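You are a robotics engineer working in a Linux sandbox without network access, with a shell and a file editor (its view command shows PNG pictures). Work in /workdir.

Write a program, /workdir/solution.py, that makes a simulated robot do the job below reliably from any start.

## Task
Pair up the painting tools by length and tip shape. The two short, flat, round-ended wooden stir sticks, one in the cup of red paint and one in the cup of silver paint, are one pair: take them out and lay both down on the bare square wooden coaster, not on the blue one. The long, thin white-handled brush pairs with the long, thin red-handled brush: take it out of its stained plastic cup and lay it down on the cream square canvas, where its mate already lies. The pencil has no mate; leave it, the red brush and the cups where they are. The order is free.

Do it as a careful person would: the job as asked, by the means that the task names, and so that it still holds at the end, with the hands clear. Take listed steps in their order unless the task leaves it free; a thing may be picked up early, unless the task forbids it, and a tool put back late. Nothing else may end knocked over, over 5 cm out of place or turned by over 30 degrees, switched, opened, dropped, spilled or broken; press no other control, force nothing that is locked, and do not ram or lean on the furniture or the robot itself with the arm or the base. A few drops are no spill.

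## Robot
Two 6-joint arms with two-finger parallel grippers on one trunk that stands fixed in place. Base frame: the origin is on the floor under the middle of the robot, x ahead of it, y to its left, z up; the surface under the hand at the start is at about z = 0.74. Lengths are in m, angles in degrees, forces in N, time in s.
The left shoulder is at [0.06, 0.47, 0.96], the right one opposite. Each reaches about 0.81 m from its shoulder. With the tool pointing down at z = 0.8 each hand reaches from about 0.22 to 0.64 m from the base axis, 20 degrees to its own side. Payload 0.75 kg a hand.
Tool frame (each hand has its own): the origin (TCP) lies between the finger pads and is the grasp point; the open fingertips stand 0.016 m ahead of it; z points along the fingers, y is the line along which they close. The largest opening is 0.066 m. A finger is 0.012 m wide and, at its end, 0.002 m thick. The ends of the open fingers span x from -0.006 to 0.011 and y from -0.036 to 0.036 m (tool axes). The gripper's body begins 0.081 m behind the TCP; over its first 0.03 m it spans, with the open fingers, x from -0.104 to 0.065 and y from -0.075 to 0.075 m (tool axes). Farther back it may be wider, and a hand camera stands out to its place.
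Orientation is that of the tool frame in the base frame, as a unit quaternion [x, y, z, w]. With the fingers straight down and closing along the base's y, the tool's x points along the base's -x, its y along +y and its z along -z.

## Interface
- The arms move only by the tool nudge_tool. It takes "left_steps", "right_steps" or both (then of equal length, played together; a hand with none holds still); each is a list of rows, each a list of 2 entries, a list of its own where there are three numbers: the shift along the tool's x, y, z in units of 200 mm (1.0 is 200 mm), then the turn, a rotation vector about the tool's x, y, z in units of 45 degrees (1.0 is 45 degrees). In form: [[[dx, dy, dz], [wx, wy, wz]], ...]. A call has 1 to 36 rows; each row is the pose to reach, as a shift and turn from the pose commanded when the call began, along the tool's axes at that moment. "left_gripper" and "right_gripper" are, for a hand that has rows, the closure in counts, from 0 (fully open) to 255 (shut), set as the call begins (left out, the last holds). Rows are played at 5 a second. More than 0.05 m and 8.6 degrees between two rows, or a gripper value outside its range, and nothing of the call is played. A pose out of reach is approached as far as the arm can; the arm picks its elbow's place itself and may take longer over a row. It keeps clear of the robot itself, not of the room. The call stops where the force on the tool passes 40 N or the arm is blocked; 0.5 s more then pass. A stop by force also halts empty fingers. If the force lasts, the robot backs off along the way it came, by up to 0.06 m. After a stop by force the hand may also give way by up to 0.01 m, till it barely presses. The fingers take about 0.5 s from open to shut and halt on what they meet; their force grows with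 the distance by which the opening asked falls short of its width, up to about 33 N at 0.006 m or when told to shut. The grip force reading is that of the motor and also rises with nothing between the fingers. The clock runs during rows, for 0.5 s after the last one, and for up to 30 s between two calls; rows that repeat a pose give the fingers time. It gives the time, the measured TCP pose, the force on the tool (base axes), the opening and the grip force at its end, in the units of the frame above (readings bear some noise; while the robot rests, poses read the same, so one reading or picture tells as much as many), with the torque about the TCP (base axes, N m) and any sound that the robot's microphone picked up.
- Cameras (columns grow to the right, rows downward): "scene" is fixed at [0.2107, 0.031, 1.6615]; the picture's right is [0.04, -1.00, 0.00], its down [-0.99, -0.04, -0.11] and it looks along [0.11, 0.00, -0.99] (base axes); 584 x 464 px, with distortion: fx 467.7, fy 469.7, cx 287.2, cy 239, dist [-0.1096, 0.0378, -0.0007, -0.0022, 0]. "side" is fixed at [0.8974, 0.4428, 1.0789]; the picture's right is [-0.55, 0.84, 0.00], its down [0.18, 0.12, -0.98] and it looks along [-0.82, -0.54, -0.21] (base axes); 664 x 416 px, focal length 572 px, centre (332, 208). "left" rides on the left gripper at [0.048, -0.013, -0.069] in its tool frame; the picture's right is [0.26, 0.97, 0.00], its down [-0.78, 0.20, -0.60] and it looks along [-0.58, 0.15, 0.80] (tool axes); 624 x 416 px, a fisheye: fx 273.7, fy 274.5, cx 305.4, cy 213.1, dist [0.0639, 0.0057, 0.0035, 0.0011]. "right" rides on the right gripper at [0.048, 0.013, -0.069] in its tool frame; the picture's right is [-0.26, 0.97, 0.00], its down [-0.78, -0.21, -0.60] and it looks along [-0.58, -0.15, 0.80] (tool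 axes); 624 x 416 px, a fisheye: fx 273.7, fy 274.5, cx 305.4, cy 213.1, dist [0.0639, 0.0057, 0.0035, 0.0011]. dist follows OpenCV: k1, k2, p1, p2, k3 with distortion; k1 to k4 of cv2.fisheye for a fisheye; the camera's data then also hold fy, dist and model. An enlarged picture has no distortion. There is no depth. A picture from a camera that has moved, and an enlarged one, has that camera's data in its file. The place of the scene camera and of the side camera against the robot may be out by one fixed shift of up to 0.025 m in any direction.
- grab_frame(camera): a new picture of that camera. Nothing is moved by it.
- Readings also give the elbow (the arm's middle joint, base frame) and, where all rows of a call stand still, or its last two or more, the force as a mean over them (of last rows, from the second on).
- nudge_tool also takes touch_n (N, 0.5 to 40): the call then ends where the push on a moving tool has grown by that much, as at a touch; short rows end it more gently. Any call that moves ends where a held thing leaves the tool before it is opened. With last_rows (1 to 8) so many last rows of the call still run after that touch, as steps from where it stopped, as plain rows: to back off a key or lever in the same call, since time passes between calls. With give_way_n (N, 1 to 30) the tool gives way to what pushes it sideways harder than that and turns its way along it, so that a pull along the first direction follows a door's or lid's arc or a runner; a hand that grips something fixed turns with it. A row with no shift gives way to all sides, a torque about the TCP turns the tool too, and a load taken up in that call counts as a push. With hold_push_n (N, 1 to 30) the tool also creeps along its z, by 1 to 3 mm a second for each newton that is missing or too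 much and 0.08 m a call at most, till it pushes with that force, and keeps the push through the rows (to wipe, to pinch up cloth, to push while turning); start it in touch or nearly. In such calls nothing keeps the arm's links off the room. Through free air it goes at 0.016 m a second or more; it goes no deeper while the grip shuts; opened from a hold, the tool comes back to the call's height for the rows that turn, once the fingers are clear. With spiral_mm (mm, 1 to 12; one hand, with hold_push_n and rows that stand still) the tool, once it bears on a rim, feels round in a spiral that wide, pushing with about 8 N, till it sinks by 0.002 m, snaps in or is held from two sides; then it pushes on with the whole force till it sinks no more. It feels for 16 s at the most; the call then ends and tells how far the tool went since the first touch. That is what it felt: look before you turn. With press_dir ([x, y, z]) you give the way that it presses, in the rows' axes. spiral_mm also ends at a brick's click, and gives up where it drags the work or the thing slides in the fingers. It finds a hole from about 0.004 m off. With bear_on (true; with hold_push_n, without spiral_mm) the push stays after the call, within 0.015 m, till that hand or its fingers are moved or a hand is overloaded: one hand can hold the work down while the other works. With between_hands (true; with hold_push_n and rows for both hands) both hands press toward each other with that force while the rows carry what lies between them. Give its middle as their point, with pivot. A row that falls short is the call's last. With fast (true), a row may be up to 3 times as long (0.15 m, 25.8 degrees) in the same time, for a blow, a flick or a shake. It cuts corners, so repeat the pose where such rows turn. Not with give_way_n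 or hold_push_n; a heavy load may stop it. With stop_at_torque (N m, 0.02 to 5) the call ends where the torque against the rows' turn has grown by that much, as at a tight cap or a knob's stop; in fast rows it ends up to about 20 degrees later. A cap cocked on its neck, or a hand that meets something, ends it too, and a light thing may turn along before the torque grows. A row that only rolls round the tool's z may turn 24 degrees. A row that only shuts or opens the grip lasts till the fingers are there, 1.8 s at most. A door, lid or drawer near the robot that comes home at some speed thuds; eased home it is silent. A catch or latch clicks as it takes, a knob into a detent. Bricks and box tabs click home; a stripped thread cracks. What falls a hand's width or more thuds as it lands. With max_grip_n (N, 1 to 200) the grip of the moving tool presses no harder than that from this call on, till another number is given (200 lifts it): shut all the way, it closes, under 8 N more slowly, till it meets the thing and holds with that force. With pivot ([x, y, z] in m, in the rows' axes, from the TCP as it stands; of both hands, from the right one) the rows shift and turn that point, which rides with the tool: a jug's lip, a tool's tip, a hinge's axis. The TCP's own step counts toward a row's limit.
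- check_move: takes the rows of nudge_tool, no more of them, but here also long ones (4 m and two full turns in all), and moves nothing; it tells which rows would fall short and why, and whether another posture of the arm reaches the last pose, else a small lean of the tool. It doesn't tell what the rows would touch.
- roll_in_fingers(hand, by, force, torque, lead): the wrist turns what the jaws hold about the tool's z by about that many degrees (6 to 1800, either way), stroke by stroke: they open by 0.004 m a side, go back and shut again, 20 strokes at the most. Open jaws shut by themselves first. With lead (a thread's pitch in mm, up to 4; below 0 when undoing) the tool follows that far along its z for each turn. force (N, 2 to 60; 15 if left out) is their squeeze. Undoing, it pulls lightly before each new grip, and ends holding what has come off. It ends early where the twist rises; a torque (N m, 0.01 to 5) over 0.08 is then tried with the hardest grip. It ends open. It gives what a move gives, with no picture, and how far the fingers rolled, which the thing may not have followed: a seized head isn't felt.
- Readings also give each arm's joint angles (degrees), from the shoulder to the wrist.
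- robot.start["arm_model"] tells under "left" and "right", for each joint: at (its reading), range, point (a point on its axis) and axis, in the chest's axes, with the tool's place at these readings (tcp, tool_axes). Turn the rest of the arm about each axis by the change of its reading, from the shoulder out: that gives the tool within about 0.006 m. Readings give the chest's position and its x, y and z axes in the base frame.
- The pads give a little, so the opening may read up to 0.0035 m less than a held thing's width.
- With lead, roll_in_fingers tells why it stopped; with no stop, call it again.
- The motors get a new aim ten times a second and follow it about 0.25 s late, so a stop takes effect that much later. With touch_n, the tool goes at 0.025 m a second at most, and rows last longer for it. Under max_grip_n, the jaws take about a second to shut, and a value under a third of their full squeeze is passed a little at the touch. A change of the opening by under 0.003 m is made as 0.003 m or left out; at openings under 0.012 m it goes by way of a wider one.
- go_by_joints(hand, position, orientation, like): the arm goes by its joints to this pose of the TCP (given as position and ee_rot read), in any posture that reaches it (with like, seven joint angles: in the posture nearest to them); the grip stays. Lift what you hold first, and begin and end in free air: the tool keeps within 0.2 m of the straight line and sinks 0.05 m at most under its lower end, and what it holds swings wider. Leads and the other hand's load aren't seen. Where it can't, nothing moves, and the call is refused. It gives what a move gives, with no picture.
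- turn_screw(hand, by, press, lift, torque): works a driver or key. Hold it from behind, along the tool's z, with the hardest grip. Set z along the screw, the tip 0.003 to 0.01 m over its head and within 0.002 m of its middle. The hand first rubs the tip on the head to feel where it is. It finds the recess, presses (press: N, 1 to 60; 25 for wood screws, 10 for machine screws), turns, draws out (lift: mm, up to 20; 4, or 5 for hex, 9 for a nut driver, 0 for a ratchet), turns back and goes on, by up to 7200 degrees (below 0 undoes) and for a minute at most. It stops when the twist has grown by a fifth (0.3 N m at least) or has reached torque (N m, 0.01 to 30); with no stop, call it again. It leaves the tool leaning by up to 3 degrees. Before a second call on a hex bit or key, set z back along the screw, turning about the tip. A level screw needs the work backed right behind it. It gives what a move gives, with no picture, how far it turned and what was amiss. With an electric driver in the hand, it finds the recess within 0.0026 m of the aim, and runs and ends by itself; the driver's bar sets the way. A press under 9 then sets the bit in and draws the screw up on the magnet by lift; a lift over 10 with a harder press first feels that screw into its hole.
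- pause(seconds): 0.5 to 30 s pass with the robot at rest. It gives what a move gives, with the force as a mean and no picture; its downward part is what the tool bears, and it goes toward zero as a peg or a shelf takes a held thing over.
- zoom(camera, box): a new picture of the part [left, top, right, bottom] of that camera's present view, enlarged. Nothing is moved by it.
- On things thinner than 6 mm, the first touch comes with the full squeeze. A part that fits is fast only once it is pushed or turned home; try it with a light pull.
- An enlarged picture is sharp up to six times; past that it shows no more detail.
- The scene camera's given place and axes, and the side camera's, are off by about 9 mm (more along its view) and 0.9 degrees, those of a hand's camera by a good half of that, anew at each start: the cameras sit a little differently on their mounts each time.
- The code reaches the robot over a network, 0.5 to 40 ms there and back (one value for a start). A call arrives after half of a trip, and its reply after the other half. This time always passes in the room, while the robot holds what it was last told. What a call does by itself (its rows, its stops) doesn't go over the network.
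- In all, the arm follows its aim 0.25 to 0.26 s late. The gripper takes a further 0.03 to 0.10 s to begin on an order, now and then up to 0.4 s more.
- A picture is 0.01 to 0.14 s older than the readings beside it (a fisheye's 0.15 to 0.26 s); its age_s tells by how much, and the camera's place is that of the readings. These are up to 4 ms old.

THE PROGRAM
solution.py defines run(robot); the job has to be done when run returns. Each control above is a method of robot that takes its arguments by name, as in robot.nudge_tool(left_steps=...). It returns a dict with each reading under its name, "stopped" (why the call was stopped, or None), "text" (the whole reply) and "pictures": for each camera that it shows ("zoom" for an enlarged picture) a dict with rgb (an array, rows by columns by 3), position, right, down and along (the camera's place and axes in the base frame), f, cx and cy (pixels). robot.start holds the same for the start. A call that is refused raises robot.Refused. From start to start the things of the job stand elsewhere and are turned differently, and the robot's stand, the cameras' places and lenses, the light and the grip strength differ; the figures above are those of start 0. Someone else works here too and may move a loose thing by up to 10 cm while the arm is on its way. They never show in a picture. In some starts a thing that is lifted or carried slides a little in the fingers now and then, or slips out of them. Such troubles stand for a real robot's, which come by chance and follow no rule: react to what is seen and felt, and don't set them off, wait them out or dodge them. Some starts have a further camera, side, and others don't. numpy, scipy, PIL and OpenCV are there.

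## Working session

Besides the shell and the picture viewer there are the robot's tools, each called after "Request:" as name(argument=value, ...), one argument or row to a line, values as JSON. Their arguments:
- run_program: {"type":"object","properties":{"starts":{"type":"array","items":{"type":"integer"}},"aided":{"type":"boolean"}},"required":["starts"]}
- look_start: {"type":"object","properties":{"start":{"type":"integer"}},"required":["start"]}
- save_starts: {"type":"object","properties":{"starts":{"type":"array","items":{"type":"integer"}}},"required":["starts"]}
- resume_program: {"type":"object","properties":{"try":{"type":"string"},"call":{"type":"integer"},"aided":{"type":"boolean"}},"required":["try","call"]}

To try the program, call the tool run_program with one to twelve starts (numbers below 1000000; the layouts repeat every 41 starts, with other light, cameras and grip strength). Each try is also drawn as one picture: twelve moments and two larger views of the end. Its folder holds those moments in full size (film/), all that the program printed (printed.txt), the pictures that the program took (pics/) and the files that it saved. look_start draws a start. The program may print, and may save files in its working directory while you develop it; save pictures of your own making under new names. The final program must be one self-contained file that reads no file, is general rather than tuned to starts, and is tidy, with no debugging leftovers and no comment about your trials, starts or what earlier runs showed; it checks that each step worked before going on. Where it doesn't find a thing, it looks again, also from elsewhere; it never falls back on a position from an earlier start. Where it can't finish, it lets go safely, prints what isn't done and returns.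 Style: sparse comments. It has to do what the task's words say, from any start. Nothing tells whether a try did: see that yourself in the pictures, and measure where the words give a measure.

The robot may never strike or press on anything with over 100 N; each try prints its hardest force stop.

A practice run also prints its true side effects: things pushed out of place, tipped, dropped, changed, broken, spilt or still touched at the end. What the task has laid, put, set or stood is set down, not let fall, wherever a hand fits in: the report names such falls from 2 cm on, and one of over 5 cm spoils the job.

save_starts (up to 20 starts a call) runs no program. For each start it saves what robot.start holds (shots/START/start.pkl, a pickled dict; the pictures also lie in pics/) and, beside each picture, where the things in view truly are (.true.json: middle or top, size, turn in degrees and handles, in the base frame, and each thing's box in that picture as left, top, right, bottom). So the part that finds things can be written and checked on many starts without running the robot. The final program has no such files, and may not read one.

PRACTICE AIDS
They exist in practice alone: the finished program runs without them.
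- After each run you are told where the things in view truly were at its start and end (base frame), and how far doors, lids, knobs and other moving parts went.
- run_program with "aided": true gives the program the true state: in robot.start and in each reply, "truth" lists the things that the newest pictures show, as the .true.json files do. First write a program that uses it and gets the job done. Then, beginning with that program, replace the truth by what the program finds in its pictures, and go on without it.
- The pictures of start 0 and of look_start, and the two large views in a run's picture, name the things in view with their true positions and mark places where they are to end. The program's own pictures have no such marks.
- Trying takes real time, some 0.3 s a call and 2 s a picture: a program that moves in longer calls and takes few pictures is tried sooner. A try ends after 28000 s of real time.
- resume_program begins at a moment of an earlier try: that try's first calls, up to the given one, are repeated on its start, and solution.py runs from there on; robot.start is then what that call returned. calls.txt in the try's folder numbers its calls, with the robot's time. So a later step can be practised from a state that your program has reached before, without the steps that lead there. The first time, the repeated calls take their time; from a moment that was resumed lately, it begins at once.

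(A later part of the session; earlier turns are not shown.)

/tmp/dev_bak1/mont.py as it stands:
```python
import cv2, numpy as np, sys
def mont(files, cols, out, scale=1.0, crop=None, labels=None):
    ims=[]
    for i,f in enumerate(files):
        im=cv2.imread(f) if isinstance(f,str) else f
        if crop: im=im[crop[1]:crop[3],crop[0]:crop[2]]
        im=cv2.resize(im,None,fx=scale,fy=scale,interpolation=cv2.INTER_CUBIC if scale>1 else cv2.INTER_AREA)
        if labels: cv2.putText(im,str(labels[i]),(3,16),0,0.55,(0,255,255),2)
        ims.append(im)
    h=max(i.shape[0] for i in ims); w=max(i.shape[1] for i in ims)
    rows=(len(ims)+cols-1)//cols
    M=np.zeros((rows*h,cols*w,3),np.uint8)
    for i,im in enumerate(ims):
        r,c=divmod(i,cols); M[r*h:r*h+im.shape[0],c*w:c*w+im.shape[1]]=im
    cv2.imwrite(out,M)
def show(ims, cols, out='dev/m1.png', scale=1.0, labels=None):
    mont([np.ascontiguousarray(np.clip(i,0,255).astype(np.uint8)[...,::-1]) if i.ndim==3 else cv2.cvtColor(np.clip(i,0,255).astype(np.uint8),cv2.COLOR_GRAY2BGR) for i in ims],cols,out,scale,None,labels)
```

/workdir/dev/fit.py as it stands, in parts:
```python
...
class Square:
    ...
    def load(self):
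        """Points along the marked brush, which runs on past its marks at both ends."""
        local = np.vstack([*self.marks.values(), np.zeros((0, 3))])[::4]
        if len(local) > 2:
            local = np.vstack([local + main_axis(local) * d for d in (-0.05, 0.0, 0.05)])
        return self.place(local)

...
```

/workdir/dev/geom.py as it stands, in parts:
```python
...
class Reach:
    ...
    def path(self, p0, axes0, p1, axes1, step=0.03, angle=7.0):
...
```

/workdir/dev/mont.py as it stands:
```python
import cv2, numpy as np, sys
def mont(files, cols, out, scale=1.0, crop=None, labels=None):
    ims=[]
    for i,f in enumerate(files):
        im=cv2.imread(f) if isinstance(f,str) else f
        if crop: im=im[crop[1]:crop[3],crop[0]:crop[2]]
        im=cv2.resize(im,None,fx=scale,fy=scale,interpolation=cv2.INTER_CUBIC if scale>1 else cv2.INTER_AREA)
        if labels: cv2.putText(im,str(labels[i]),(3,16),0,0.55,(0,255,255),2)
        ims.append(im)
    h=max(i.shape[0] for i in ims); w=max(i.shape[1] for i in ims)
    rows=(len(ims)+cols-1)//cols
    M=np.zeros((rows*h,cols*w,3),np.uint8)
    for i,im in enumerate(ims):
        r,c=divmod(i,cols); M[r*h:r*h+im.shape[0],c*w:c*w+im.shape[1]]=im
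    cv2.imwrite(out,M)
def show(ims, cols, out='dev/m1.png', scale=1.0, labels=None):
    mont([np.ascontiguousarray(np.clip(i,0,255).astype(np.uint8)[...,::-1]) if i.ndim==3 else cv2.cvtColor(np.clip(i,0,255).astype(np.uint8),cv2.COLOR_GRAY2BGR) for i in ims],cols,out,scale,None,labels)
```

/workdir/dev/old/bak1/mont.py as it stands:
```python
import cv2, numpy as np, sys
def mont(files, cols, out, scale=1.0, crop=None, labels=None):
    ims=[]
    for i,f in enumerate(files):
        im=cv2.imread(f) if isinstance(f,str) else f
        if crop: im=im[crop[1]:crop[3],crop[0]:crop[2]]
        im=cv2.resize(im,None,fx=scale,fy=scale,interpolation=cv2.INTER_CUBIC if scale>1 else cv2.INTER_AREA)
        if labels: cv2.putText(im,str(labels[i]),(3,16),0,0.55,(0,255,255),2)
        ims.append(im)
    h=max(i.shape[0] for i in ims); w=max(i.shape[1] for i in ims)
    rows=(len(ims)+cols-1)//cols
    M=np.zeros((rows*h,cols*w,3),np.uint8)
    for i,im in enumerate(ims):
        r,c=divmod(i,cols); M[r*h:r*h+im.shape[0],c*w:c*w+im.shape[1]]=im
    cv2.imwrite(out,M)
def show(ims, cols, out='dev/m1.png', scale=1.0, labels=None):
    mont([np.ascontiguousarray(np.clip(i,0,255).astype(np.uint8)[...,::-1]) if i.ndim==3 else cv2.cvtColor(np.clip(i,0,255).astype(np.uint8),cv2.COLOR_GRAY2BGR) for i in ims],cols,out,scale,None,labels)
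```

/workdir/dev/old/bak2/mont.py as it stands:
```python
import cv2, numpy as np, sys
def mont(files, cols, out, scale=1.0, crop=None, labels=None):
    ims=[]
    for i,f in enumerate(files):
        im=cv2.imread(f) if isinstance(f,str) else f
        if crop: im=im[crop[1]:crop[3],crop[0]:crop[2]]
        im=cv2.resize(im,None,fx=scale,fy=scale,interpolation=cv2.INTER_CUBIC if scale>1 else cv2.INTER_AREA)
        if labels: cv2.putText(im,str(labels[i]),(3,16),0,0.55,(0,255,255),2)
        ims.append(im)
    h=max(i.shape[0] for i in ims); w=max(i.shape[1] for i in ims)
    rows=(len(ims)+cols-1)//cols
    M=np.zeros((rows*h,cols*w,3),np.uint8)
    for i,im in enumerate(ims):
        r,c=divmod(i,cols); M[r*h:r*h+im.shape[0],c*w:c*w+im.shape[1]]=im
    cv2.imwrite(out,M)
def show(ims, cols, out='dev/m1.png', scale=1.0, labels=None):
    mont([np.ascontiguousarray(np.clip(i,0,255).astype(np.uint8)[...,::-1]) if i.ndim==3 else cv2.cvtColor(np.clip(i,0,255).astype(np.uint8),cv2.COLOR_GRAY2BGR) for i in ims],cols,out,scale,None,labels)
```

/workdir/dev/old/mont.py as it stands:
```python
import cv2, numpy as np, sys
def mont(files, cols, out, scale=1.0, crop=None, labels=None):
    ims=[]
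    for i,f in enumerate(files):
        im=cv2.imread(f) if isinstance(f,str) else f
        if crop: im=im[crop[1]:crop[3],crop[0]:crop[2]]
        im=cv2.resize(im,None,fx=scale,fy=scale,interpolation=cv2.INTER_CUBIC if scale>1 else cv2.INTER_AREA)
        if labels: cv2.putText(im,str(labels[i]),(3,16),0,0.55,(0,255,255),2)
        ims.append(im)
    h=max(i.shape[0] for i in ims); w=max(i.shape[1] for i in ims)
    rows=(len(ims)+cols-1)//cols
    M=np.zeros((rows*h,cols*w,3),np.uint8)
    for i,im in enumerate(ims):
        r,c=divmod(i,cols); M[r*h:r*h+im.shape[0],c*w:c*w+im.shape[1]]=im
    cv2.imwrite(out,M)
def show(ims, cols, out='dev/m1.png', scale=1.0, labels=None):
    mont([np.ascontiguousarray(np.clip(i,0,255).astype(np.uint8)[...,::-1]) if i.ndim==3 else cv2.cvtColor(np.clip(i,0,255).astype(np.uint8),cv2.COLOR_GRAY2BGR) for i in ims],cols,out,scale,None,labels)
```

```bash
cd /workdir && grep -nE "guess canvas|square canvas|^SEEN|^PLAN|grab_frame" runs/024_start61/log.txt | sed -E 's/ +/ /g' | cut -c1-190 | head -50
```

```text
3: pic 0 call 3 grab_frame {'camera': 'scene'}
9: guess canvas 1.1866 [0.31 0.268 0.776]
11: square canvas [0.31 0.268 0.776] [ 5.432 0.154 -0.905] [-0.069 0.051 0.211] [0.215 0.969 0.999 0.977] 0.898
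12: guess canvas 0.9301 [0.285 0.06 0.776]
55: pic 14 call 17 grab_frame {'camera': 'scene'}
57: guess canvas 1.2001 [0.31 0.268 0.776]
59: square canvas [0.31 0.268 0.776] [ 5.347 0.152 -0.427] [-0.043 -0.119 0.211] [0.215 0.969 0.999 0.976] 0.898
60: guess canvas 0.9247 [0.285 0.06 0.776]
98: pic 25 call 29 grab_frame {'camera': 'right'}
100: pic 26 call 30 grab_frame {'camera': 'right'}
102: guess canvas 0.6875 [ 0.42 -0.148 0.776]
104: square canvas [ 0.42 -0.148 0.776] [0.419 1.553 4.961] [0.832 0.28 2.753] [0.165 0.175 0.808 0.273] 0.7971
105: guess canvas 0.6559 [0.385 0.188 0.776]
107: square canvas [0.385 0.188 0.776] [-1.432 3.001 3.133] [-2.398 1.266 0.685] [0.472 0.339 0.313 0.007] 0.9474
108: guess canvas 0.6362 [ 0.357 -0.277 0.776]
110: square canvas [ 0.357 -0.277 0.776] [-0.768 2.7 12.01 ] [-0.98 0.857 0.697] [0.616 0.071 0.38 0.087] 0.9592
146: pic 38 call 44 grab_frame {'camera': 'left'}
148: pic 39 call 45 grab_frame {'camera': 'left'}
150: guess canvas 0.8203 [0.415 0.38 0.776]
152: square canvas [0.415 0.38 0.776] [ 1.979 -1.598 2.134] [-1.993 -0.093 1.225] [0.523 0.068 0.262 0.294] 1.0
153: guess canvas 0.813 [0.378 0.388 0.776]
155: square canvas [0.378 0.388 0.776] [-1.07 -0.879 0.778] [-1.074 2.92 2.77 ] [0.134 0.166 0.518 0.266] 0.9759
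156: guess canvas 0.7635 [0.372 0.275 0.776]
158: square canvas [0.372 0.275 0.776] [-0.543 4.109 -0.147] [-2.306 0.122 1.451] [0.826 0.478 0.627 0.226] 0.9997
197: pic 52 call 60 grab_frame {'camera': 'right'}
199: guess canvas 0.8504 [ 0.325 -0.258 0.776]
201: square canvas [ 0.325 -0.258 0.776] [ 2.062 -0.849 14.695] [-1.551 -0.624 -1.755] [0.572 0.026 0.395 0.029] 1.0
202: guess canvas 0.6942 [ 0.398 -0.16 0.776]
204: square canvas [ 0.398 -0.16 0.776] [ 3.109 1.771 -4.266] [ 1.123 0.172 -4.418] [0.189 0. 0.841 0.354] 0.8142
205: guess canvas 0.6687 [0.282 0.025 0.776]
207: square canvas [0.282 0.025 0.776] [-0.595 -0.119 0.122] [-0.406 -0.523 -1.971] [0. 0.618 0.996 0.156] 0.9502
246: pic 65 call 75 grab_frame {'camera': 'left'}
248: guess canvas 1.0322 [0.323 0.282 0.776]
250: square canvas [0.323 0.282 0.776] [ 0.463 5.432 -4.366] [-1.532 -1.701 -0.829] [0.997 0.992 0.974 0.726] 0.9111
251: guess canvas 0.871 [0.32 0.203 0.776]
289:SEEN wooden coaster [ 0.55 -0.032 0.746] 36 False
290:SEEN canvas [0.322 0.287 0.776] 86 False
291:SEEN silver stir stick [ 0.334 -0.112 0.791] 100 True False
292:SEEN red stir stick [0.297 0.057 0.791] 39 True False
293:PLAN silver stir stick 30 right 54 0.02 0.0/0.0/0.028 [ 0.548 -0.045 0.746] 350.8955 0.0 2.4686
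309:PLAN lay silver stir stick [ 0.55 -0.013 0.746] 360.8955 0.0 3.773
313: pic 79 call 98 grab_frame {'camera': 'right'}
334: pic 80 call 108 grab_frame {'camera': 'scene'}
340: guess canvas 1.1879 [0.315 0.3 0.776]
342: square canvas [0.315 0.3 0.776] [ 5.836 0.499 -1.11 ] [-0.107 0.124 0.213] [0.179 0.966 0.998 0.976] 0.898
343: guess canvas 0.9225 [0.29 0.092 0.776]
354:SEEN wooden coaster [ 0.556 -0.003 0.746] 36 False
355:SEEN canvas [0.321 0.301 0.776] 0 False
356:SEEN white brush [0.51 0.21 0.814] -159 True False
357:SEEN silver stir stick [ 0.556 -0.016 0.747] -3 False True
```

```bash
cd /workdir && sed -n 1,57p runs/024_start60/log.txt | grep -vE "guess|square|ends" | sed -E 's/ +/ /g' | cut -c1-420 | head -24; echo; sed -n 1,57p runs/024_start61/log.txt | grep -vE "guess|square|ends" | sed -E 's/ +/ /g' | cut -c1-420 | head -14; grep -E "cups|white brush True" runs/024_start60/log.txt | cut -c1-330 | head -30
```

```text
 move right 17 [ 0.268 -0.579 1.046] [-2.4 1. -4.2] 1.2394 0.0659 [-8.2, 5.9, -7.4] None 4.0
 move left 10 [0.267 0.579 1.05 ] [-2.8 -0.7 0.2] 0.5125 0.0659 [-3.4, -4.1, 2.1] None 6.5
 pic 0 call 3 grab_frame {'camera': 'scene'}
 cups [(0.77, [0.365, -0.045], [0.0, 0.9, 0.0]), (0.69, [0.342, 0.115], [0.0, 0.0, 1.0]), (0.51, [0.685, 0.61], [0.0, 0.5, 0.0]), (0.49, [0.512, 0.215], [0.2, 0.1, 0.0]), (0.45, [0.57, 0.428], [0.0, 0.2, 0.0]), (0.34, [0.488, -0.258], [0.0, 0.9, 0.0]), (0.33, [0.508, -0.175], [0.0, 0.6, 0.0]), (0.33, [0.518, -0.432], [0.0, 0.0, 0.0]), (0.32, [0.51, -0.128], [0.0, 0.6, 0.0]), (0.32, [0.608, -0.125], [0.0, 0.0, 0.0])]
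 pic 1 call 4 zoom {'camera': 'scene', 'box': [231, 71, 338, 178]}
 pic 2 call 5 zoom {'camera': 'scene', 'box': [89, 132, 238, 281]}
 pic 3 call 6 zoom {'camera': 'scene', 'box': [156, 51, 254, 148]}
 rod white brush [ 1.681 0.065 -0.385] [ 0.604 0.218 -160.142 0. ] 0.6213 0.783 like 1.0
 candidate white brush True [0.538 0.224 0.814] -160 60 0.5413
 pic 4 call 7 zoom {'camera': 'scene', 'box': [0, 0, 97, 97]}
 rod white brush [ -2.036 0.027 -21.762] [ 1.091 -4.928 42.832 0. ] 0.7009 0.5055 like 0.0
 candidate white brush True [0.655 0.58 0.814] 42 60 0.1
 lying? white brush [(1.1, [0.218, 0.13], 95), (1.08, [0.218, 0.185], 95), (1.05, [0.218, -0.06], 95), (1.05, [0.218, -0.03], 95), (1.04, [0.218, -0.012], 95), (1.04, [0.218, 0.073], 265), (1.04, [0.218, 0.028], 265), (1.02, [0.218, 0.508], 265)]
 pic 5 call 8 zoom {'camera': 'scene', 'box': [206, 217, 323, 335]}
 rod white brush [-8.295 0.014 31.668] [-1.565 -0.334 -4.855 0. ] 0.8195 like 0.0
 candidate white brush False [0.206 0.133 0.744] 90 0 0.0
 pic 6 call 9 zoom {'camera': 'scene', 'box': [177, 217, 294, 334]}
 rod white brush [-8.265 0.011 31.471] [-1.363 -0.292 -4.863 0. ] 0.824 like 0.0002
 candidate white brush False [0.206 0.19 0.744] 90 0 0.0108
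 pic 7 call 10 zoom {'camera': 'scene', 'box': [307, 217, 425, 335]}
 rod white brush [-8.542 0.009 30.388] [-1.298 -0.28 -4.882 0. ] 0.8084 like 0.0
 candidate white brush False [ 0.205 -0.064 0.744] 90 0 0.0
 pic 8 call 11 zoom {'camera': 'scene', 'box': [291, 217, 409, 335]}
 rod white brush [-8.344 0.013 32.276] [-1.398 -0.298 -4.867 0. ] 0.8069 like 0.0

 move right 17 [ 0.266 -0.578 1.044] [-3.7 1.9 -5.5] 1.5458 0.066 [-8.9, 5.6, -6.6] None 4.0
 move left 11 [0.271 0.583 1.048] [ 1. 3.2 -2.5] 0.8651 0.066 [11.6, 4.6, 3.1] None 6.7
 pic 0 call 3 grab_frame {'camera': 'scene'}
 cups [(0.78, [0.332, -0.095], [0.0, 0.9, 0.0]), (0.71, [0.31, 0.068], [0.0, 0.0, 1.0]), (0.48, [0.69, -0.345], [0.0, 0.0, 0.0]), (0.42, [0.482, 0.167], [0.1, 0.2, 0.0]), (0.4, [0.315, -0.143], [0.0, 0.0, 0.0]), (0.39, [0.448, -0.3], [0.0, 1.0, 0.0]), (0.38, [0.602, -0.275], [0.0, 0.0, 0.0]), (0.36, [0.665, -0.042], [0.0, 0.0, 0.0]), (0.36, [0.478, -0.478], [0.0, 0.0, 0.0]), (0.34, [0.82, -0.035], [0.0, 0.0, 0.0])]
 pic 1 call 4 zoom {'camera': 'scene', 'box': [183, 109, 280, 206]}
 pic 2 call 5 zoom {'camera': 'scene', 'box': [112, 235, 294, 417]}
 pic 3 call 6 zoom {'camera': 'scene', 'box': [235, 0, 333, 97]}
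 rod white brush [-14.176 -14.149 21.388] [ -4.834 -5.038 -64.749 0. ] 0.8089 0.1731 like 0.0
 candidate white brush True [ 0.681 -0.352 0.814] -67 60 0.1
 lying? white brush [(1.1, [0.215, 0.277], 95), (1.08, [0.755, -0.405], 5), (1.07, [0.735, -0.402], 5), (1.03, [0.715, -0.4], 0), (0.92, [0.56, -0.188], 280), (0.88, [0.74, 0.155], 145), (0.88, [0.522, -0.302], 350), (0.87, [0.44, -0.382], 280)]
 pic 4 call 7 zoom {'camera': 'scene', 'box': [184, 314, 281, 412]}
 rod white brush [1.288 2.526 6.802] [ 3.309 0.66 -4.068 0. ] 0.6367 like 0.0
 candidate white brush False [0.218 0.28 0.744] 90 0 0.0
 pic 5 call 8 zoom {'camera': 'scene', 'box': [235, 0, 332, 97]}
  cups [(0.77, [0.365, -0.045], [0.0, 0.9, 0.0]), (0.69, [0.342, 0.115], [0.0, 0.0, 1.0]), (0.51, [0.685, 0.61], [0.0, 0.5, 0.0]), (0.49, [0.512, 0.215], [0.2, 0.1, 0.0]), (0.45, [0.57, 0.428], [0.0, 0.2, 0.0]), (0.34, [0.488, -0.258], [0.0, 0.9, 0.0]), (0.33, [0.508, -0.175], [0.0, 0.6, 0.0]), (0.33, [0.518, -0.432], [0.0, 0.0,
  candidate white brush True [0.538 0.224 0.814] -160 60 0.5413
  candidate white brush True [0.655 0.58  0.814] 42 60 0.1
  cups [(0.78, [0.365, -0.045], [0.0, 0.9, 0.0]), (0.7, [0.342, 0.115], [0.0, 0.0, 1.0]), (0.52, [0.685, 0.61], [0.0, 0.6, 0.0]), (0.48, [0.512, 0.215], [0.2, 0.1, 0.0]), (0.44, [0.57, 0.428], [0.0, 0.2, 0.0]), (0.36, [0.488, -0.258], [0.0, 0.9, 0.0]), (0.34, [0.508, -0.175], [0.0, 0.6, 0.0]), (0.34, [0.518, -0.432], [0.0, 0.0, 
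  candidate white brush True [0.538 0.223 0.814] -160 60 0.5389
  candidate white brush True [0.655 0.58  0.814] 42 60 0.1
  cups [(0.57, [0.332, 0.088], [0.1, 0.0, 0.9]), (0.49, [0.358, -0.065], [0.0, 0.8, 0.0]), (0.42, [0.675, -0.042], [0.0, 0.0, 0.0]), (0.41, [0.465, -0.265], [0.0, 1.0, 0.0]), (0.37, [0.575, -0.122], [0.0, 0.1, 0.0]), (0.37, [0.738, -0.04], [0.0, 0.0, 0.0]), (0.37, [0.815, -0.115], [0.0, 0.2, 0.0]), (0.37, [0.495, -0.13], [0.0, 0
  cups [(0.54, [0.33, -0.06], [0.0, 1.0, 0.0]), (0.45, [0.65, -0.03], [0.0, 0.0, 0.0]), (0.42, [0.32, 0.1], [0.0, 0.0, 1.0]), (0.41, [0.65, 0.195], [0.0, 0.1, 0.0]), (0.41, [0.788, -0.035], [0.0, 0.0, 0.0]), (0.4, [0.618, 0.58], [0.0, 0.9, 0.1]), (0.39, [0.702, -0.028], [0.0, 0.0, 0.0]), (0.34, [0.488, 0.192], [0.2, 0.0, 0.0]), 
  candidate white brush True [ 0.62  -0.024  0.814] -11 60 0.1
  cups [(0.5, [0.693, -0.335], [0.0, 0.2, 0.0]), (0.4, [0.73, 0.155], [0.0, 0.2, 0.0]), (0.39, [0.652, -0.06], [0.0, 0.0, 0.0]), (0.39, [0.722, -0.053], [0.0, 0.0, 0.0]), (0.37, [0.24, -0.548], [0.0, 0.0, 0.0]), (0.36, [0.455, -0.285], [0.0, 0.9, 0.0]), (0.35, [0.792, 0.13], [0.0, 0.0, 0.0]), (0.35, [0.788, -0.292], [0.0, 1.0, 0
  candidate white brush True [ 0.67  -0.309  0.814] -34 60 0.2502
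  cups [(0.53, [0.49, 0.185], [0.1, 0.3, 0.0]), (0.5, [0.678, -0.015], [0.0, 0.0, 0.0]), (0.47, [0.615, 0.223], [0.0, 0.4, 0.0]), (0.4, [0.305, 0.098], [0.0, 0.1, 0.9]), (0.39, [0.76, -0.02], [0.0, 0.0, 0.0]), (0.38, [0.315, -0.068], [0.0, 0.9, 0.0]), (0.35, [0.238, 0.172], [0.0, 0.0, 0.0]), (0.35, [0.635, 0.322], [0.0, 0.1, 0.0
  candidate white brush True [0.462 0.175 0.814] -12 60 0.2153
  candidate white brush True [ 0.683 -0.032  0.814] 121 60 0.1
  candidate white brush True [0.588 0.216 0.814] 14 60 0.3196
  cups [(0.86, [0.332, -0.058], [0.0, 1.0, 0.0]), (0.71, [0.312, 0.103], [0.0, 0.0, 1.0]), (0.48, [0.652, 0.595], [0.0, 0.6, 0.0]), (0.48, [0.482, 0.2], [0.2, 0.1, 0.0]), (0.44, [0.54, 0.415], [0.0, 0.2, 0.0]), (0.35, [0.458, -0.272], [0.0, 1.0, 0.0]), (0.35, [0.478, -0.188], [0.0, 0.6, 0.0]), (0.34, [0.46, -0.368], [0.1, 0.8, 0
  candidate white brush True [0.508 0.209 0.814] -160 60 0.5386
  candidate white brush True [0.642 0.567 0.814] 70 60 0.1
  cups [(0.86, [0.332, -0.058], [0.0, 1.0, 0.0]), (0.7, [0.312, 0.103], [0.0, 0.0, 1.0]), (0.49, [0.655, 0.595], [0.0, 0.6, 0.0]), (0.48, [0.482, 0.2], [0.2, 0.1, 0.0]), (0.45, [0.54, 0.415], [0.0, 0.2, 0.0]), (0.35, [0.458, -0.272], [0.0, 1.0, 0.0]), (0.34, [0.46, -0.368], [0.1, 0.8, 0.0]), (0.34, [0.478, -0.188], [0.0, 0.6, 0.
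  candidate white brush True [0.508 0.209 0.814] -160 60 0.5389
  candidate white brush True [0.642 0.567 0.814] 70 60 0.1
  cups [(0.58, [0.332, 0.088], [0.1, 0.0, 0.9]), (0.57, [0.355, -0.065], [0.0, 0.8, 0.0]), (0.43, [0.465, -0.265], [0.0, 1.0, 0.0]), (0.42, [0.675, -0.042], [0.0, 0.0, 0.0]), (0.38, [0.738, -0.04], [0.0, 0.0, 0.0]), (0.37, [0.575, -0.122], [0.0, 0.1, 0.0]), (0.37, [0.495, -0.132], [0.0, 0.5, 0.0]), (0.37, [0.492, -0.438], [0.0, 
  cups [(0.54, [0.325, -0.058], [0.0, 1.0, 0.0]), (0.41, [0.618, 0.582], [0.0, 0.8, 0.1]), (0.41, [0.65, -0.028], [0.0, 0.0, 0.0]), (0.4, [0.788, -0.035], [0.0, 0.0, 0.0]), (0.39, [0.702, -0.028], [0.0, 0.0, 0.0]), (0.39, [0.32, 0.1], [0.0, 0.0, 1.0]), (0.39, [0.652, 0.195], [0.0, 0.1, 0.0]), (0.35, [0.488, 0.192], [0.2, 0.0, 0.
  cups [(0.5, [0.695, -0.335], [0.0, 0.1, 0.0]), (0.38, [0.652, -0.058], [0.0, 0.0, 0.0]), (0.38, [0.24, -0.545], [0.0, 0.0, 0.0]), (0.38, [0.722, -0.053], [0.0, 0.0, 0.0]), (0.36, [0.79, -0.292], [0.0, 1.0, 0.0]), (0.35, [0.795, 0.128], [0.0, 0.0, 0.0]), (0.35, [0.458, -0.298], [0.0, 0.9, 0.0]), (0.35, [0.702, -0.185], [0.0, 0.
  candidate white brush True [ 0.669 -0.309  0.814] -33 60 0.2458
  cups [(0.53, [0.49, 0.185], [0.0, 0.4, 0.0]), (0.5, [0.678, -0.012], [0.0, 0.0, 0.0]), (0.48, [0.615, 0.223], [0.0, 0.4, 0.0]), (0.42, [0.305, 0.098], [0.0, 0.1, 0.9]), (0.41, [0.315, -0.068], [0.0, 1.0, 0.0]), (0.4, [0.763, -0.02], [0.0, 0.0, 0.0]), (0.35, [0.24, 0.172], [0.0, 0.0, 0.0]), (0.34, [0.638, 0.322], [0.0, 0.1, 0.0
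  candidate white brush True [0.466 0.176 0.814] -11 60 0.2085
  candidate white brush True [ 0.681 -0.028  0.814] 120 60 0.0832
  candidate white brush True [0.588 0.216 0.814] 14 60 0.314
  cups [(0.86, [0.335, -0.058], [0.0, 1.0, 0.0]), (0.77, [0.31, 0.105], [0.0, 0.0, 1.0]), (0.49, [0.655, 0.598], [0.0, 0.6, 0.0]), (0.49, [0.485, 0.202], [0.2, 0.1, 0.0]), (0.45, [0.542, 0.415], [0.0, 0.2, 0.0]), (0.35, [0.458, -0.27], [0.0, 0.9, 0.0]), (0.34, [0.48, -0.188], [0.0, 0.6, 0.0]), (0.34, [0.49, -0.445], [0.0, 0.0, 0
```

```bash
cd /workdir && python3 - <<'E'
import sys,pickle; sys.path.insert(0,'dev')
from mont import show
A=pickle.load(open('runs/024_start60/log.pkl','rb')); B=pickle.load(open('runs/024_start61/log.pkl','rb'))
show([A[0]['pic']['rgb'],A[3]['pic']['rgb'],A[41]['pic']['rgb'],B[0]['pic']['rgb'],B[83]['pic']['rgb'],B[39]['pic']['rgb']],3,scale=0.85,labels=['60 scene','60 zoom','60 left','61 scene','61 zoom','61 left'])
E
```

```text
(no output)
```

View /workdir/dev/m1.png

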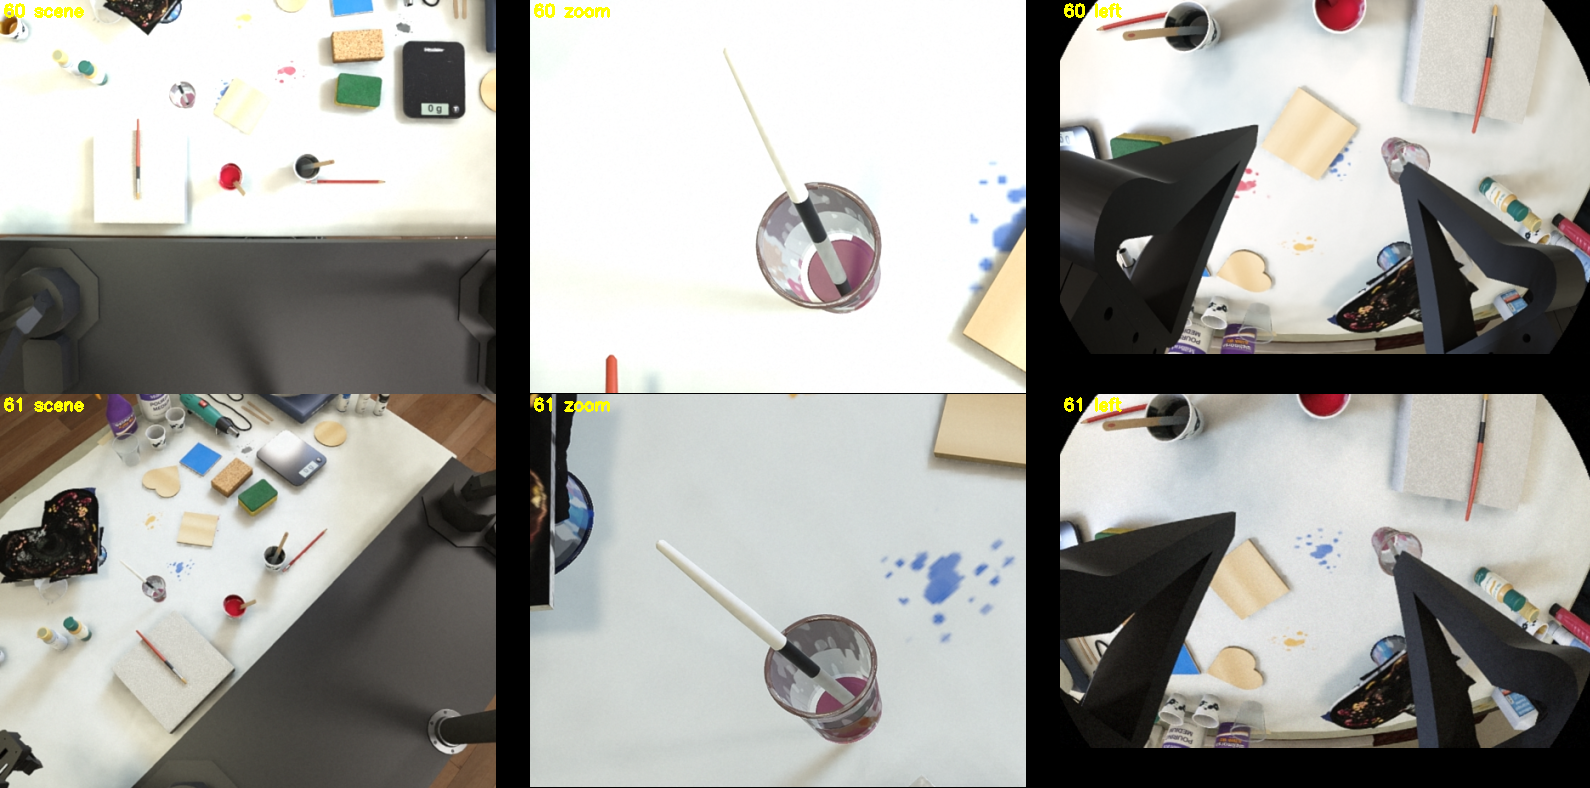

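Request:
save_starts(
  starts=[65,66,67,68,69,70,82,83,84,85,86,87,88,89,90,91,92,93,94,95],
)

```text
shots/65: start.pkl, pics/000_scene.true.json, pics/000_right.true.json, pics/000_left.true.json, pics/000_side.true.json
shots/66: start.pkl, pics/000_scene.true.json, pics/000_right.true.json, pics/000_left.true.json, pics/000_side.true.json
shots/67: start.pkl, pics/000_scene.true.json, pics/000_right.true.json, pics/000_left.true.json, pics/000_side.true.json
shots/68: start.pkl, pics/000_scene.true.json, pics/000_right.true.json, pics/000_left.true.json, pics/000_side.true.json
shots/69: start.pkl, pics/000_scene.true.json, pics/000_right.true.json, pics/000_left.true.json, pics/000_side.true.json
shots/70: start.pkl, pics/000_scene.true.json, pics/000_right.true.json, pics/000_left.true.json, pics/000_side.true.json
shots/82: start.pkl, pics/000_scene.true.json, pics/000_right.true.json, pics/000_left.true.json, pics/000_side.true.json
shots/83: start.pkl, pics/000_scene.true.json, pics/000_right.true.json, pics/000_left.true.json, pics/000_side.true.json
shots/84: start.pkl, pics/000_scene.true.json, pics/000_right.true.json, pics/000_left.true.json, pics/000_side.true.json
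shots/85: start.pkl, pics/000_scene.true.json, pics/000_right.true.json, pics/000_left.true.json, pics/000_side.true.json
shots/86: start.pkl, pics/000_scene.true.json, pics/000_right.true.json, pics/000_left.true.json, pics/000_side.true.json
shots/87: start.pkl, pics/000_scene.true.json, pics/000_right.true.json, pics/000_left.true.json, pics/000_side.true.json
shots/88: start.pkl, pics/000_scene.true.json, pics/000_right.true.json, pics/000_left.true.json, pics/000_side.true.json
shots/89: start.pkl, pics/000_scene.true.json, pics/000_right.true.json, pics/000_left.true.json, pics/000_side.true.json
shots/90: start.pkl, pics/000_scene.true.json, pics/000_right.true.json, pics/000_left.true.json, pics/000_side.true.json
shots/91: start.pkl, pics/000_scene.true.json, pics/000_right.true.json, pics/000_left.true.json, pics/000_side.true.json
shots/92: start.pkl, pics/000_scene.true.json, pics/000_right.true.json, pics/000_left.true.json, pics/000_side.true.json
shots/93: start.pkl, pics/000_scene.true.json, pics/000_right.true.json, pics/000_left.true.json, pics/000_side.true.json
shots/94: start.pkl, pics/000_scene.true.json, pics/000_right.true.json, pics/000_left.true.json, pics/000_side.true.json
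shots/95: start.pkl, pics/000_scene.true.json, pics/000_right.true.json, pics/000_left.true.json, pics/000_side.true.json
```

```bash
cd /workdir && cat dev/t_lib.py dev/t_scene.py dev/t_seek.py dev/mont.py; ls shots | wc -l; du -sh shots runs; df -h /workdir | tail -1
```

```text
import sys,pickle,time,glob; sys.path.insert(0,'dev')
import numpy as np
np.set_printoptions(precision=3,suppress=True,linewidth=200)
VERB=[True]
def LOG(*a):
    if VERB[0]: print(*[np.round(x,3) if isinstance(x,(float,np.floating)) else x for x in a])
def KEEP(*a): pass
for f in ('geom','fit','find'): exec(compile(open(f'dev/{f}.py').read(),f'dev/{f}.py','exec'))
from mont import show
def draw(edges,pts,im=None,col=(0,255,0)):
    im=edges.view.rgb.copy() if im is None else im
    for u,v in edges.view.project(pts):
        if abs(u)<5e3 and abs(v)<5e3: cv2.circle(im,(int(round(u)),int(round(v))),1,col,-1)
    return im
class Fake:
    doubt=1.0
    def __init__(s,pics): s.pics=pics
    def close_up(s,points,border):
        best=None
        for p in s.pics:
            v=View(p); px=v.project(points.mean(0)); d=np.linalg.norm(px-[v.w/2,v.h/2])/v.f[0]
            if best is None or d<best[0]: best=(d,v)
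        s.last=Edges(best[1]); return s.last
exec(open('dev/t_lib.py').read())
ims=[]
for s in sys.argv[1:]:
    L=pickle.load(open(f'runs/004_start{s}/log.pkl','rb'))
    T={t['name']:t for t in L[0]['truth']} if isinstance(L[0]['truth'],list) else L[0]['truth']
    print('== start',s); t0=time.time()
    frame=Edges(View(L[0]['pic'])); cam=Fake([L[i]['pic'] for i in range(1,6)])
    for surf,n in ((COASTER,'square coaster'),(CANVAS,'stretched canvas')):
        r=find_square(cam,frame,surf)
        if r:
            print('SQ',n,(r[0].centre-T[n]['centre'])[:2]*1e3); im=draw(r[1],r[0].shape(np.zeros(6),r[1].view.origin)[0])
            if surf is CANVAS: im=draw(r[1],r[0].place(np.vstack(list(find_marks(r[1],r[0]).values()))),im,(0,0,255))
            ims.append(im)
        else: ims.append(cam.last.view.rgb)
    cups=find_cups(frame)
    for tool,n,c in zip(TOOLS,('art brush','silver stir stick','red stir stick'),('stained cup','silver paint cup','red paint cup')):
        r=find_standing(cam,cups,tool)
        if r: print('ROD',n,(r.rim-T[c]['centre'])[:2]*1e3,wrap(bearing(r.axes[:,0])-T[n]['yaw']-90)); ims.append(draw(cam.last,r.shape(np.zeros(12),cam.last.view.origin)[0]))
        else: print('MISSING',n); ims.append(cam.last.view.rgb)
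    print('time',time.time()-t0)
show(ims,5,scale=0.5)
exec(open('dev/t_plan.py').read())
import sys
run=sys.argv[1]; L=pickle.load(open(f'runs/{run}/log.pkl','rb'))
first=Edges(View(L[0]['pic'])).image
N={'white brush':'art brush'}
for i in map(int,sys.argv[2:]):
    fr=Edges(View(L[i]['pic'])); fr.changed=ramp(np.abs(fr.image-first).max(-1),0.04,0.12)
    print('frame',i)
    for t in TOOLS:
        tr=L[i]['truth'].get(N.get(t.name,t.name)); print('  TRUE',tr['centre'],tr['yaw'],tr['tilt'])
        guess_lying(workspace(fr,TABLE+0.01),t,4)
show([fr.view.rgb,fr.changed*255],2)
import cv2, numpy as np, sys
def mont(files, cols, out, scale=1.0, crop=None, labels=None):
    ims=[]
    for i,f in enumerate(files):
        im=cv2.imread(f) if isinstance(f,str) else f
        if crop: im=im[crop[1]:crop[3],crop[0]:crop[2]]
        im=cv2.resize(im,None,fx=scale,fy=scale,interpolation=cv2.INTER_CUBIC if scale>1 else cv2.INTER_AREA)
        if labels: cv2.putText(im,str(labels[i]),(3,16),0,0.55,(0,255,255),2)
        ims.append(im)
    h=max(i.shape[0] for i in ims); w=max(i.shape[1] for i in ims)
    rows=(len(ims)+cols-1)//cols
    M=np.zeros((rows*h,cols*w,3),np.uint8)
    for i,im in enumerate(ims):
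        r,c=divmod(i,cols); M[r*h:r*h+im.shape[0],c*w:c*w+im.shape[1]]=im
    cv2.imwrite(out,M)
def show(ims, cols, out='dev/m1.png', scale=1.0, labels=None):
    mont([np.ascontiguousarray(np.clip(i,0,255).astype(np.uint8)[...,::-1]) if i.ndim==3 else cv2.cvtColor(np.clip(i,0,255).astype(np.uint8),cv2.COLOR_GRAY2BGR) for i in ims],cols,out,scale,None,labels)
50
229M	shots
8.6G	runs
/dev/vda        252G   11G   71G  13% /
```

Request:
save_starts(
  starts=[96,97,98,99,100,101,102,103,104,105,106,107,108,109,110,111,123,124,125,126],
)

```text
shots/96: start.pkl, pics/000_scene.true.json, pics/000_right.true.json, pics/000_left.true.json, pics/000_side.true.json
shots/97: start.pkl, pics/000_scene.true.json, pics/000_right.true.json, pics/000_left.true.json, pics/000_side.true.json
shots/98: start.pkl, pics/000_scene.true.json, pics/000_right.true.json, pics/000_left.true.json, pics/000_side.true.json
shots/99: start.pkl, pics/000_scene.true.json, pics/000_right.true.json, pics/000_left.true.json, pics/000_side.true.json
shots/100: start.pkl, pics/000_scene.true.json, pics/000_right.true.json, pics/000_left.true.json, pics/000_side.true.json
shots/101: start.pkl, pics/000_scene.true.json, pics/000_right.true.json, pics/000_left.true.json, pics/000_side.true.json
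shots/102: start.pkl, pics/000_scene.true.json, pics/000_right.true.json, pics/000_left.true.json, pics/000_side.true.json
shots/103: start.pkl, pics/000_scene.true.json, pics/000_right.true.json, pics/000_left.true.json, pics/000_side.true.json
shots/104: start.pkl, pics/000_scene.true.json, pics/000_right.true.json, pics/000_left.true.json, pics/000_side.true.json
shots/105: start.pkl, pics/000_scene.true.json, pics/000_right.true.json, pics/000_left.true.json, pics/000_side.true.json
shots/106: start.pkl, pics/000_scene.true.json, pics/000_right.true.json, pics/000_left.true.json, pics/000_side.true.json
shots/107: start.pkl, pics/000_scene.true.json, pics/000_right.true.json, pics/000_left.true.json, pics/000_side.true.json
shots/108: start.pkl, pics/000_scene.true.json, pics/000_right.true.json, pics/000_left.true.json, pics/000_side.true.json
shots/109: start.pkl, pics/000_scene.true.json, pics/000_right.true.json, pics/000_left.true.json, pics/000_side.true.json
shots/110: start.pkl, pics/000_scene.true.json, pics/000_right.true.json, pics/000_left.true.json, pics/000_side.true.json
shots/111: start.pkl, pics/000_scene.true.json, pics/000_right.true.json, pics/000_left.true.json, pics/000_side.true.json
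shots/123: start.pkl, pics/000_scene.true.json, pics/000_right.true.json, pics/000_left.true.json, pics/000_side.true.json
shots/124: start.pkl, pics/000_scene.true.json, pics/000_right.true.json, pics/000_left.true.json, pics/000_side.true.json
shots/125: start.pkl, pics/000_scene.true.json, pics/000_right.true.json, pics/000_left.true.json, pics/000_side.true.json
shots/126: start.pkl, pics/000_scene.true.json, pics/000_right.true.json, pics/000_left.true.json, pics/000_side.true.json
```

Request:
save_starts(
  starts=[127,128,129,130,131,132,133,134,135,136,137,138,139,140,141,142,143,144,145,146],
)

```text
shots/127: start.pkl, pics/000_scene.true.json, pics/000_right.true.json, pics/000_left.true.json, pics/000_side.true.json
shots/128: start.pkl, pics/000_scene.true.json, pics/000_right.true.json, pics/000_left.true.json, pics/000_side.true.json
shots/129: start.pkl, pics/000_scene.true.json, pics/000_right.true.json, pics/000_left.true.json, pics/000_side.true.json
shots/130: start.pkl, pics/000_scene.true.json, pics/000_right.true.json, pics/000_left.true.json, pics/000_side.true.json
shots/131: start.pkl, pics/000_scene.true.json, pics/000_right.true.json, pics/000_left.true.json, pics/000_side.true.json
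shots/132: start.pkl, pics/000_scene.true.json, pics/000_right.true.json, pics/000_left.true.json, pics/000_side.true.json
shots/133: start.pkl, pics/000_scene.true.json, pics/000_right.true.json, pics/000_left.true.json, pics/000_side.true.json
shots/134: start.pkl, pics/000_scene.true.json, pics/000_right.true.json, pics/000_left.true.json, pics/000_side.true.json
shots/135: start.pkl, pics/000_scene.true.json, pics/000_right.true.json, pics/000_left.true.json, pics/000_side.true.json
shots/136: start.pkl, pics/000_scene.true.json, pics/000_right.true.json, pics/000_left.true.json, pics/000_side.true.json
shots/137: start.pkl, pics/000_scene.true.json, pics/000_right.true.json, pics/000_left.true.json, pics/000_side.true.json
shots/138: start.pkl, pics/000_scene.true.json, pics/000_right.true.json, pics/000_left.true.json, pics/000_side.true.json
shots/139: start.pkl, pics/000_scene.true.json, pics/000_right.true.json, pics/000_left.true.json, pics/000_side.true.json
shots/140: start.pkl, pics/000_scene.true.json, pics/000_right.true.json, pics/000_left.true.json, pics/000_side.true.json
shots/141: start.pkl, pics/000_scene.true.json, pics/000_right.true.json, pics/000_left.true.json, pics/000_side.true.json
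shots/142: start.pkl, pics/000_scene.true.json, pics/000_right.true.json, pics/000_left.true.json, pics/000_side.true.json
shots/143: start.pkl, pics/000_scene.true.json, pics/000_right.true.json, pics/000_left.true.json, pics/000_side.true.json
shots/144: start.pkl, pics/000_scene.true.json, pics/000_right.true.json, pics/000_left.true.json, pics/000_side.true.json
shots/145: start.pkl, pics/000_scene.true.json, pics/000_right.true.json, pics/000_left.true.json, pics/000_side.true.json
shots/146: start.pkl, pics/000_scene.true.json, pics/000_right.true.json, pics/000_left.true.json, pics/000_side.true.json
```

Request:
save_starts(
  starts=[147,148,149,150,151,152,164,165,166,167,168,169,170,171,172,173,174,175,176,177],
)

```text
shots/147: start.pkl, pics/000_scene.true.json, pics/000_right.true.json, pics/000_left.true.json, pics/000_side.true.json
shots/148: start.pkl, pics/000_scene.true.json, pics/000_right.true.json, pics/000_left.true.json, pics/000_side.true.json
shots/149: start.pkl, pics/000_scene.true.json, pics/000_right.true.json, pics/000_left.true.json, pics/000_side.true.json
shots/150: start.pkl, pics/000_scene.true.json, pics/000_right.true.json, pics/000_left.true.json, pics/000_side.true.json
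shots/151: start.pkl, pics/000_scene.true.json, pics/000_right.true.json, pics/000_left.true.json, pics/000_side.true.json
shots/152: start.pkl, pics/000_scene.true.json, pics/000_right.true.json, pics/000_left.true.json, pics/000_side.true.json
shots/164: start.pkl, pics/000_scene.true.json, pics/000_right.true.json, pics/000_left.true.json, pics/000_side.true.json
shots/165: start.pkl, pics/000_scene.true.json, pics/000_right.true.json, pics/000_left.true.json, pics/000_side.true.json
shots/166: start.pkl, pics/000_scene.true.json, pics/000_right.true.json, pics/000_left.true.json, pics/000_side.true.json
shots/167: start.pkl, pics/000_scene.true.json, pics/000_right.true.json, pics/000_left.true.json, pics/000_side.true.json
shots/168: start.pkl, pics/000_scene.true.json, pics/000_right.true.json, pics/000_left.true.json, pics/000_side.true.json
shots/169: start.pkl, pics/000_scene.true.json, pics/000_right.true.json, pics/000_left.true.json, pics/000_side.true.json
shots/170: start.pkl, pics/000_scene.true.json, pics/000_right.true.json, pics/000_left.true.json, pics/000_side.true.json
shots/171: start.pkl, pics/000_scene.true.json, pics/000_right.true.json, pics/000_left.true.json, pics/000_side.true.json
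shots/172: start.pkl, pics/000_scene.true.json, pics/000_right.true.json, pics/000_left.true.json, pics/000_side.true.json
shots/173: start.pkl, pics/000_scene.true.json, pics/000_right.true.json, pics/000_left.true.json, pics/000_side.true.json
shots/174: start.pkl, pics/000_scene.true.json, pics/000_right.true.json, pics/000_left.true.json, pics/000_side.true.json
shots/175: start.pkl, pics/000_scene.true.json, pics/000_right.true.json, pics/000_left.true.json, pics/000_side.true.json
shots/176: start.pkl, pics/000_scene.true.json, pics/000_right.true.json, pics/000_left.true.json, pics/000_side.true.json
shots/177: start.pkl, pics/000_scene.true.json, pics/000_right.true.json, pics/000_left.true.json, pics/000_side.true.json
```

Request:
save_starts(
  starts=[178,179,180,181,182,183,184,185,186,187,188,189,190,191,192,193,205,206,207,208],
)

```text
shots/178: start.pkl, pics/000_scene.true.json, pics/000_right.true.json, pics/000_left.true.json, pics/000_side.true.json
shots/179: start.pkl, pics/000_scene.true.json, pics/000_right.true.json, pics/000_left.true.json, pics/000_side.true.json
shots/180: start.pkl, pics/000_scene.true.json, pics/000_right.true.json, pics/000_left.true.json, pics/000_side.true.json
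shots/181: start.pkl, pics/000_scene.true.json, pics/000_right.true.json, pics/000_left.true.json, pics/000_side.true.json
shots/182: start.pkl, pics/000_scene.true.json, pics/000_right.true.json, pics/000_left.true.json, pics/000_side.true.json
shots/183: start.pkl, pics/000_scene.true.json, pics/000_right.true.json, pics/000_left.true.json, pics/000_side.true.json
shots/184: start.pkl, pics/000_scene.true.json, pics/000_right.true.json, pics/000_left.true.json, pics/000_side.true.json
shots/185: start.pkl, pics/000_scene.true.json, pics/000_right.true.json, pics/000_left.true.json, pics/000_side.true.json
shots/186: start.pkl, pics/000_scene.true.json, pics/000_right.true.json, pics/000_left.true.json, pics/000_side.true.json
shots/187: start.pkl, pics/000_scene.true.json, pics/000_right.true.json, pics/000_left.true.json, pics/000_side.true.json
shots/188: start.pkl, pics/000_scene.true.json, pics/000_right.true.json, pics/000_left.true.json, pics/000_side.true.json
shots/189: start.pkl, pics/000_scene.true.json, pics/000_right.true.json, pics/000_left.true.json, pics/000_side.true.json
shots/190: start.pkl, pics/000_scene.true.json, pics/000_right.true.json, pics/000_left.true.json, pics/000_side.true.json
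shots/191: start.pkl, pics/000_scene.true.json, pics/000_right.true.json, pics/000_left.true.json, pics/000_side.true.json
shots/192: start.pkl, pics/000_scene.true.json, pics/000_right.true.json, pics/000_left.true.json, pics/000_side.true.json
shots/193: start.pkl, pics/000_scene.true.json, pics/000_right.true.json, pics/000_left.true.json, pics/000_side.true.json
shots/205: start.pkl, pics/000_scene.true.json, pics/000_right.true.json, pics/000_left.true.json, pics/000_side.true.json
shots/206: start.pkl, pics/000_scene.true.json, pics/000_right.true.json, pics/000_left.true.json, pics/000_side.true.json
shots/207: start.pkl, pics/000_scene.true.json, pics/000_right.true.json, pics/000_left.true.json, pics/000_side.true.json
shots/208: start.pkl, pics/000_scene.true.json, pics/000_right.true.json, pics/000_left.true.json, pics/000_side.true.json
```

Request:
save_starts(
  starts=[209,210,211,212,213,214,215,216,217,218,219,220,221,222,223,224,225,226,227,228],
)

```text
shots/209: start.pkl, pics/000_scene.true.json, pics/000_right.true.json, pics/000_left.true.json, pics/000_side.true.json
shots/210: start.pkl, pics/000_scene.true.json, pics/000_right.true.json, pics/000_left.true.json, pics/000_side.true.json
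shots/211: start.pkl, pics/000_scene.true.json, pics/000_right.true.json, pics/000_left.true.json, pics/000_side.true.json
shots/212: start.pkl, pics/000_scene.true.json, pics/000_right.true.json, pics/000_left.true.json, pics/000_side.true.json
shots/213: start.pkl, pics/000_scene.true.json, pics/000_right.true.json, pics/000_left.true.json, pics/000_side.true.json
shots/214: start.pkl, pics/000_scene.true.json, pics/000_right.true.json, pics/000_left.true.json, pics/000_side.true.json
shots/215: start.pkl, pics/000_scene.true.json, pics/000_right.true.json, pics/000_left.true.json, pics/000_side.true.json
shots/216: start.pkl, pics/000_scene.true.json, pics/000_right.true.json, pics/000_left.true.json, pics/000_side.true.json
shots/217: start.pkl, pics/000_scene.true.json, pics/000_right.true.json, pics/000_left.true.json, pics/000_side.true.json
shots/218: start.pkl, pics/000_scene.true.json, pics/000_right.true.json, pics/000_left.true.json, pics/000_side.true.json
shots/219: start.pkl, pics/000_scene.true.json, pics/000_right.true.json, pics/000_left.true.json, pics/000_side.true.json
shots/220: start.pkl, pics/000_scene.true.json, pics/000_right.true.json, pics/000_left.true.json, pics/000_side.true.json
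shots/221: start.pkl, pics/000_scene.true.json, pics/000_right.true.json, pics/000_left.true.json, pics/000_side.true.json
shots/222: start.pkl, pics/000_scene.true.json, pics/000_right.true.json, pics/000_left.true.json, pics/000_side.true.json
shots/223: start.pkl, pics/000_scene.true.json, pics/000_right.true.json, pics/000_left.true.json, pics/000_side.true.json
shots/224: start.pkl, pics/000_scene.true.json, pics/000_right.true.json, pics/000_left.true.json, pics/000_side.true.json
shots/225: start.pkl, pics/000_scene.true.json, pics/000_right.true.json, pics/000_left.true.json, pics/000_side.true.json
shots/226: start.pkl, pics/000_scene.true.json, pics/000_right.true.json, pics/000_left.true.json, pics/000_side.true.json
shots/227: start.pkl, pics/000_scene.true.json, pics/000_right.true.json, pics/000_left.true.json, pics/000_side.true.json
shots/228: start.pkl, pics/000_scene.true.json, pics/000_right.true.json, pics/000_left.true.json, pics/000_side.true.json
```

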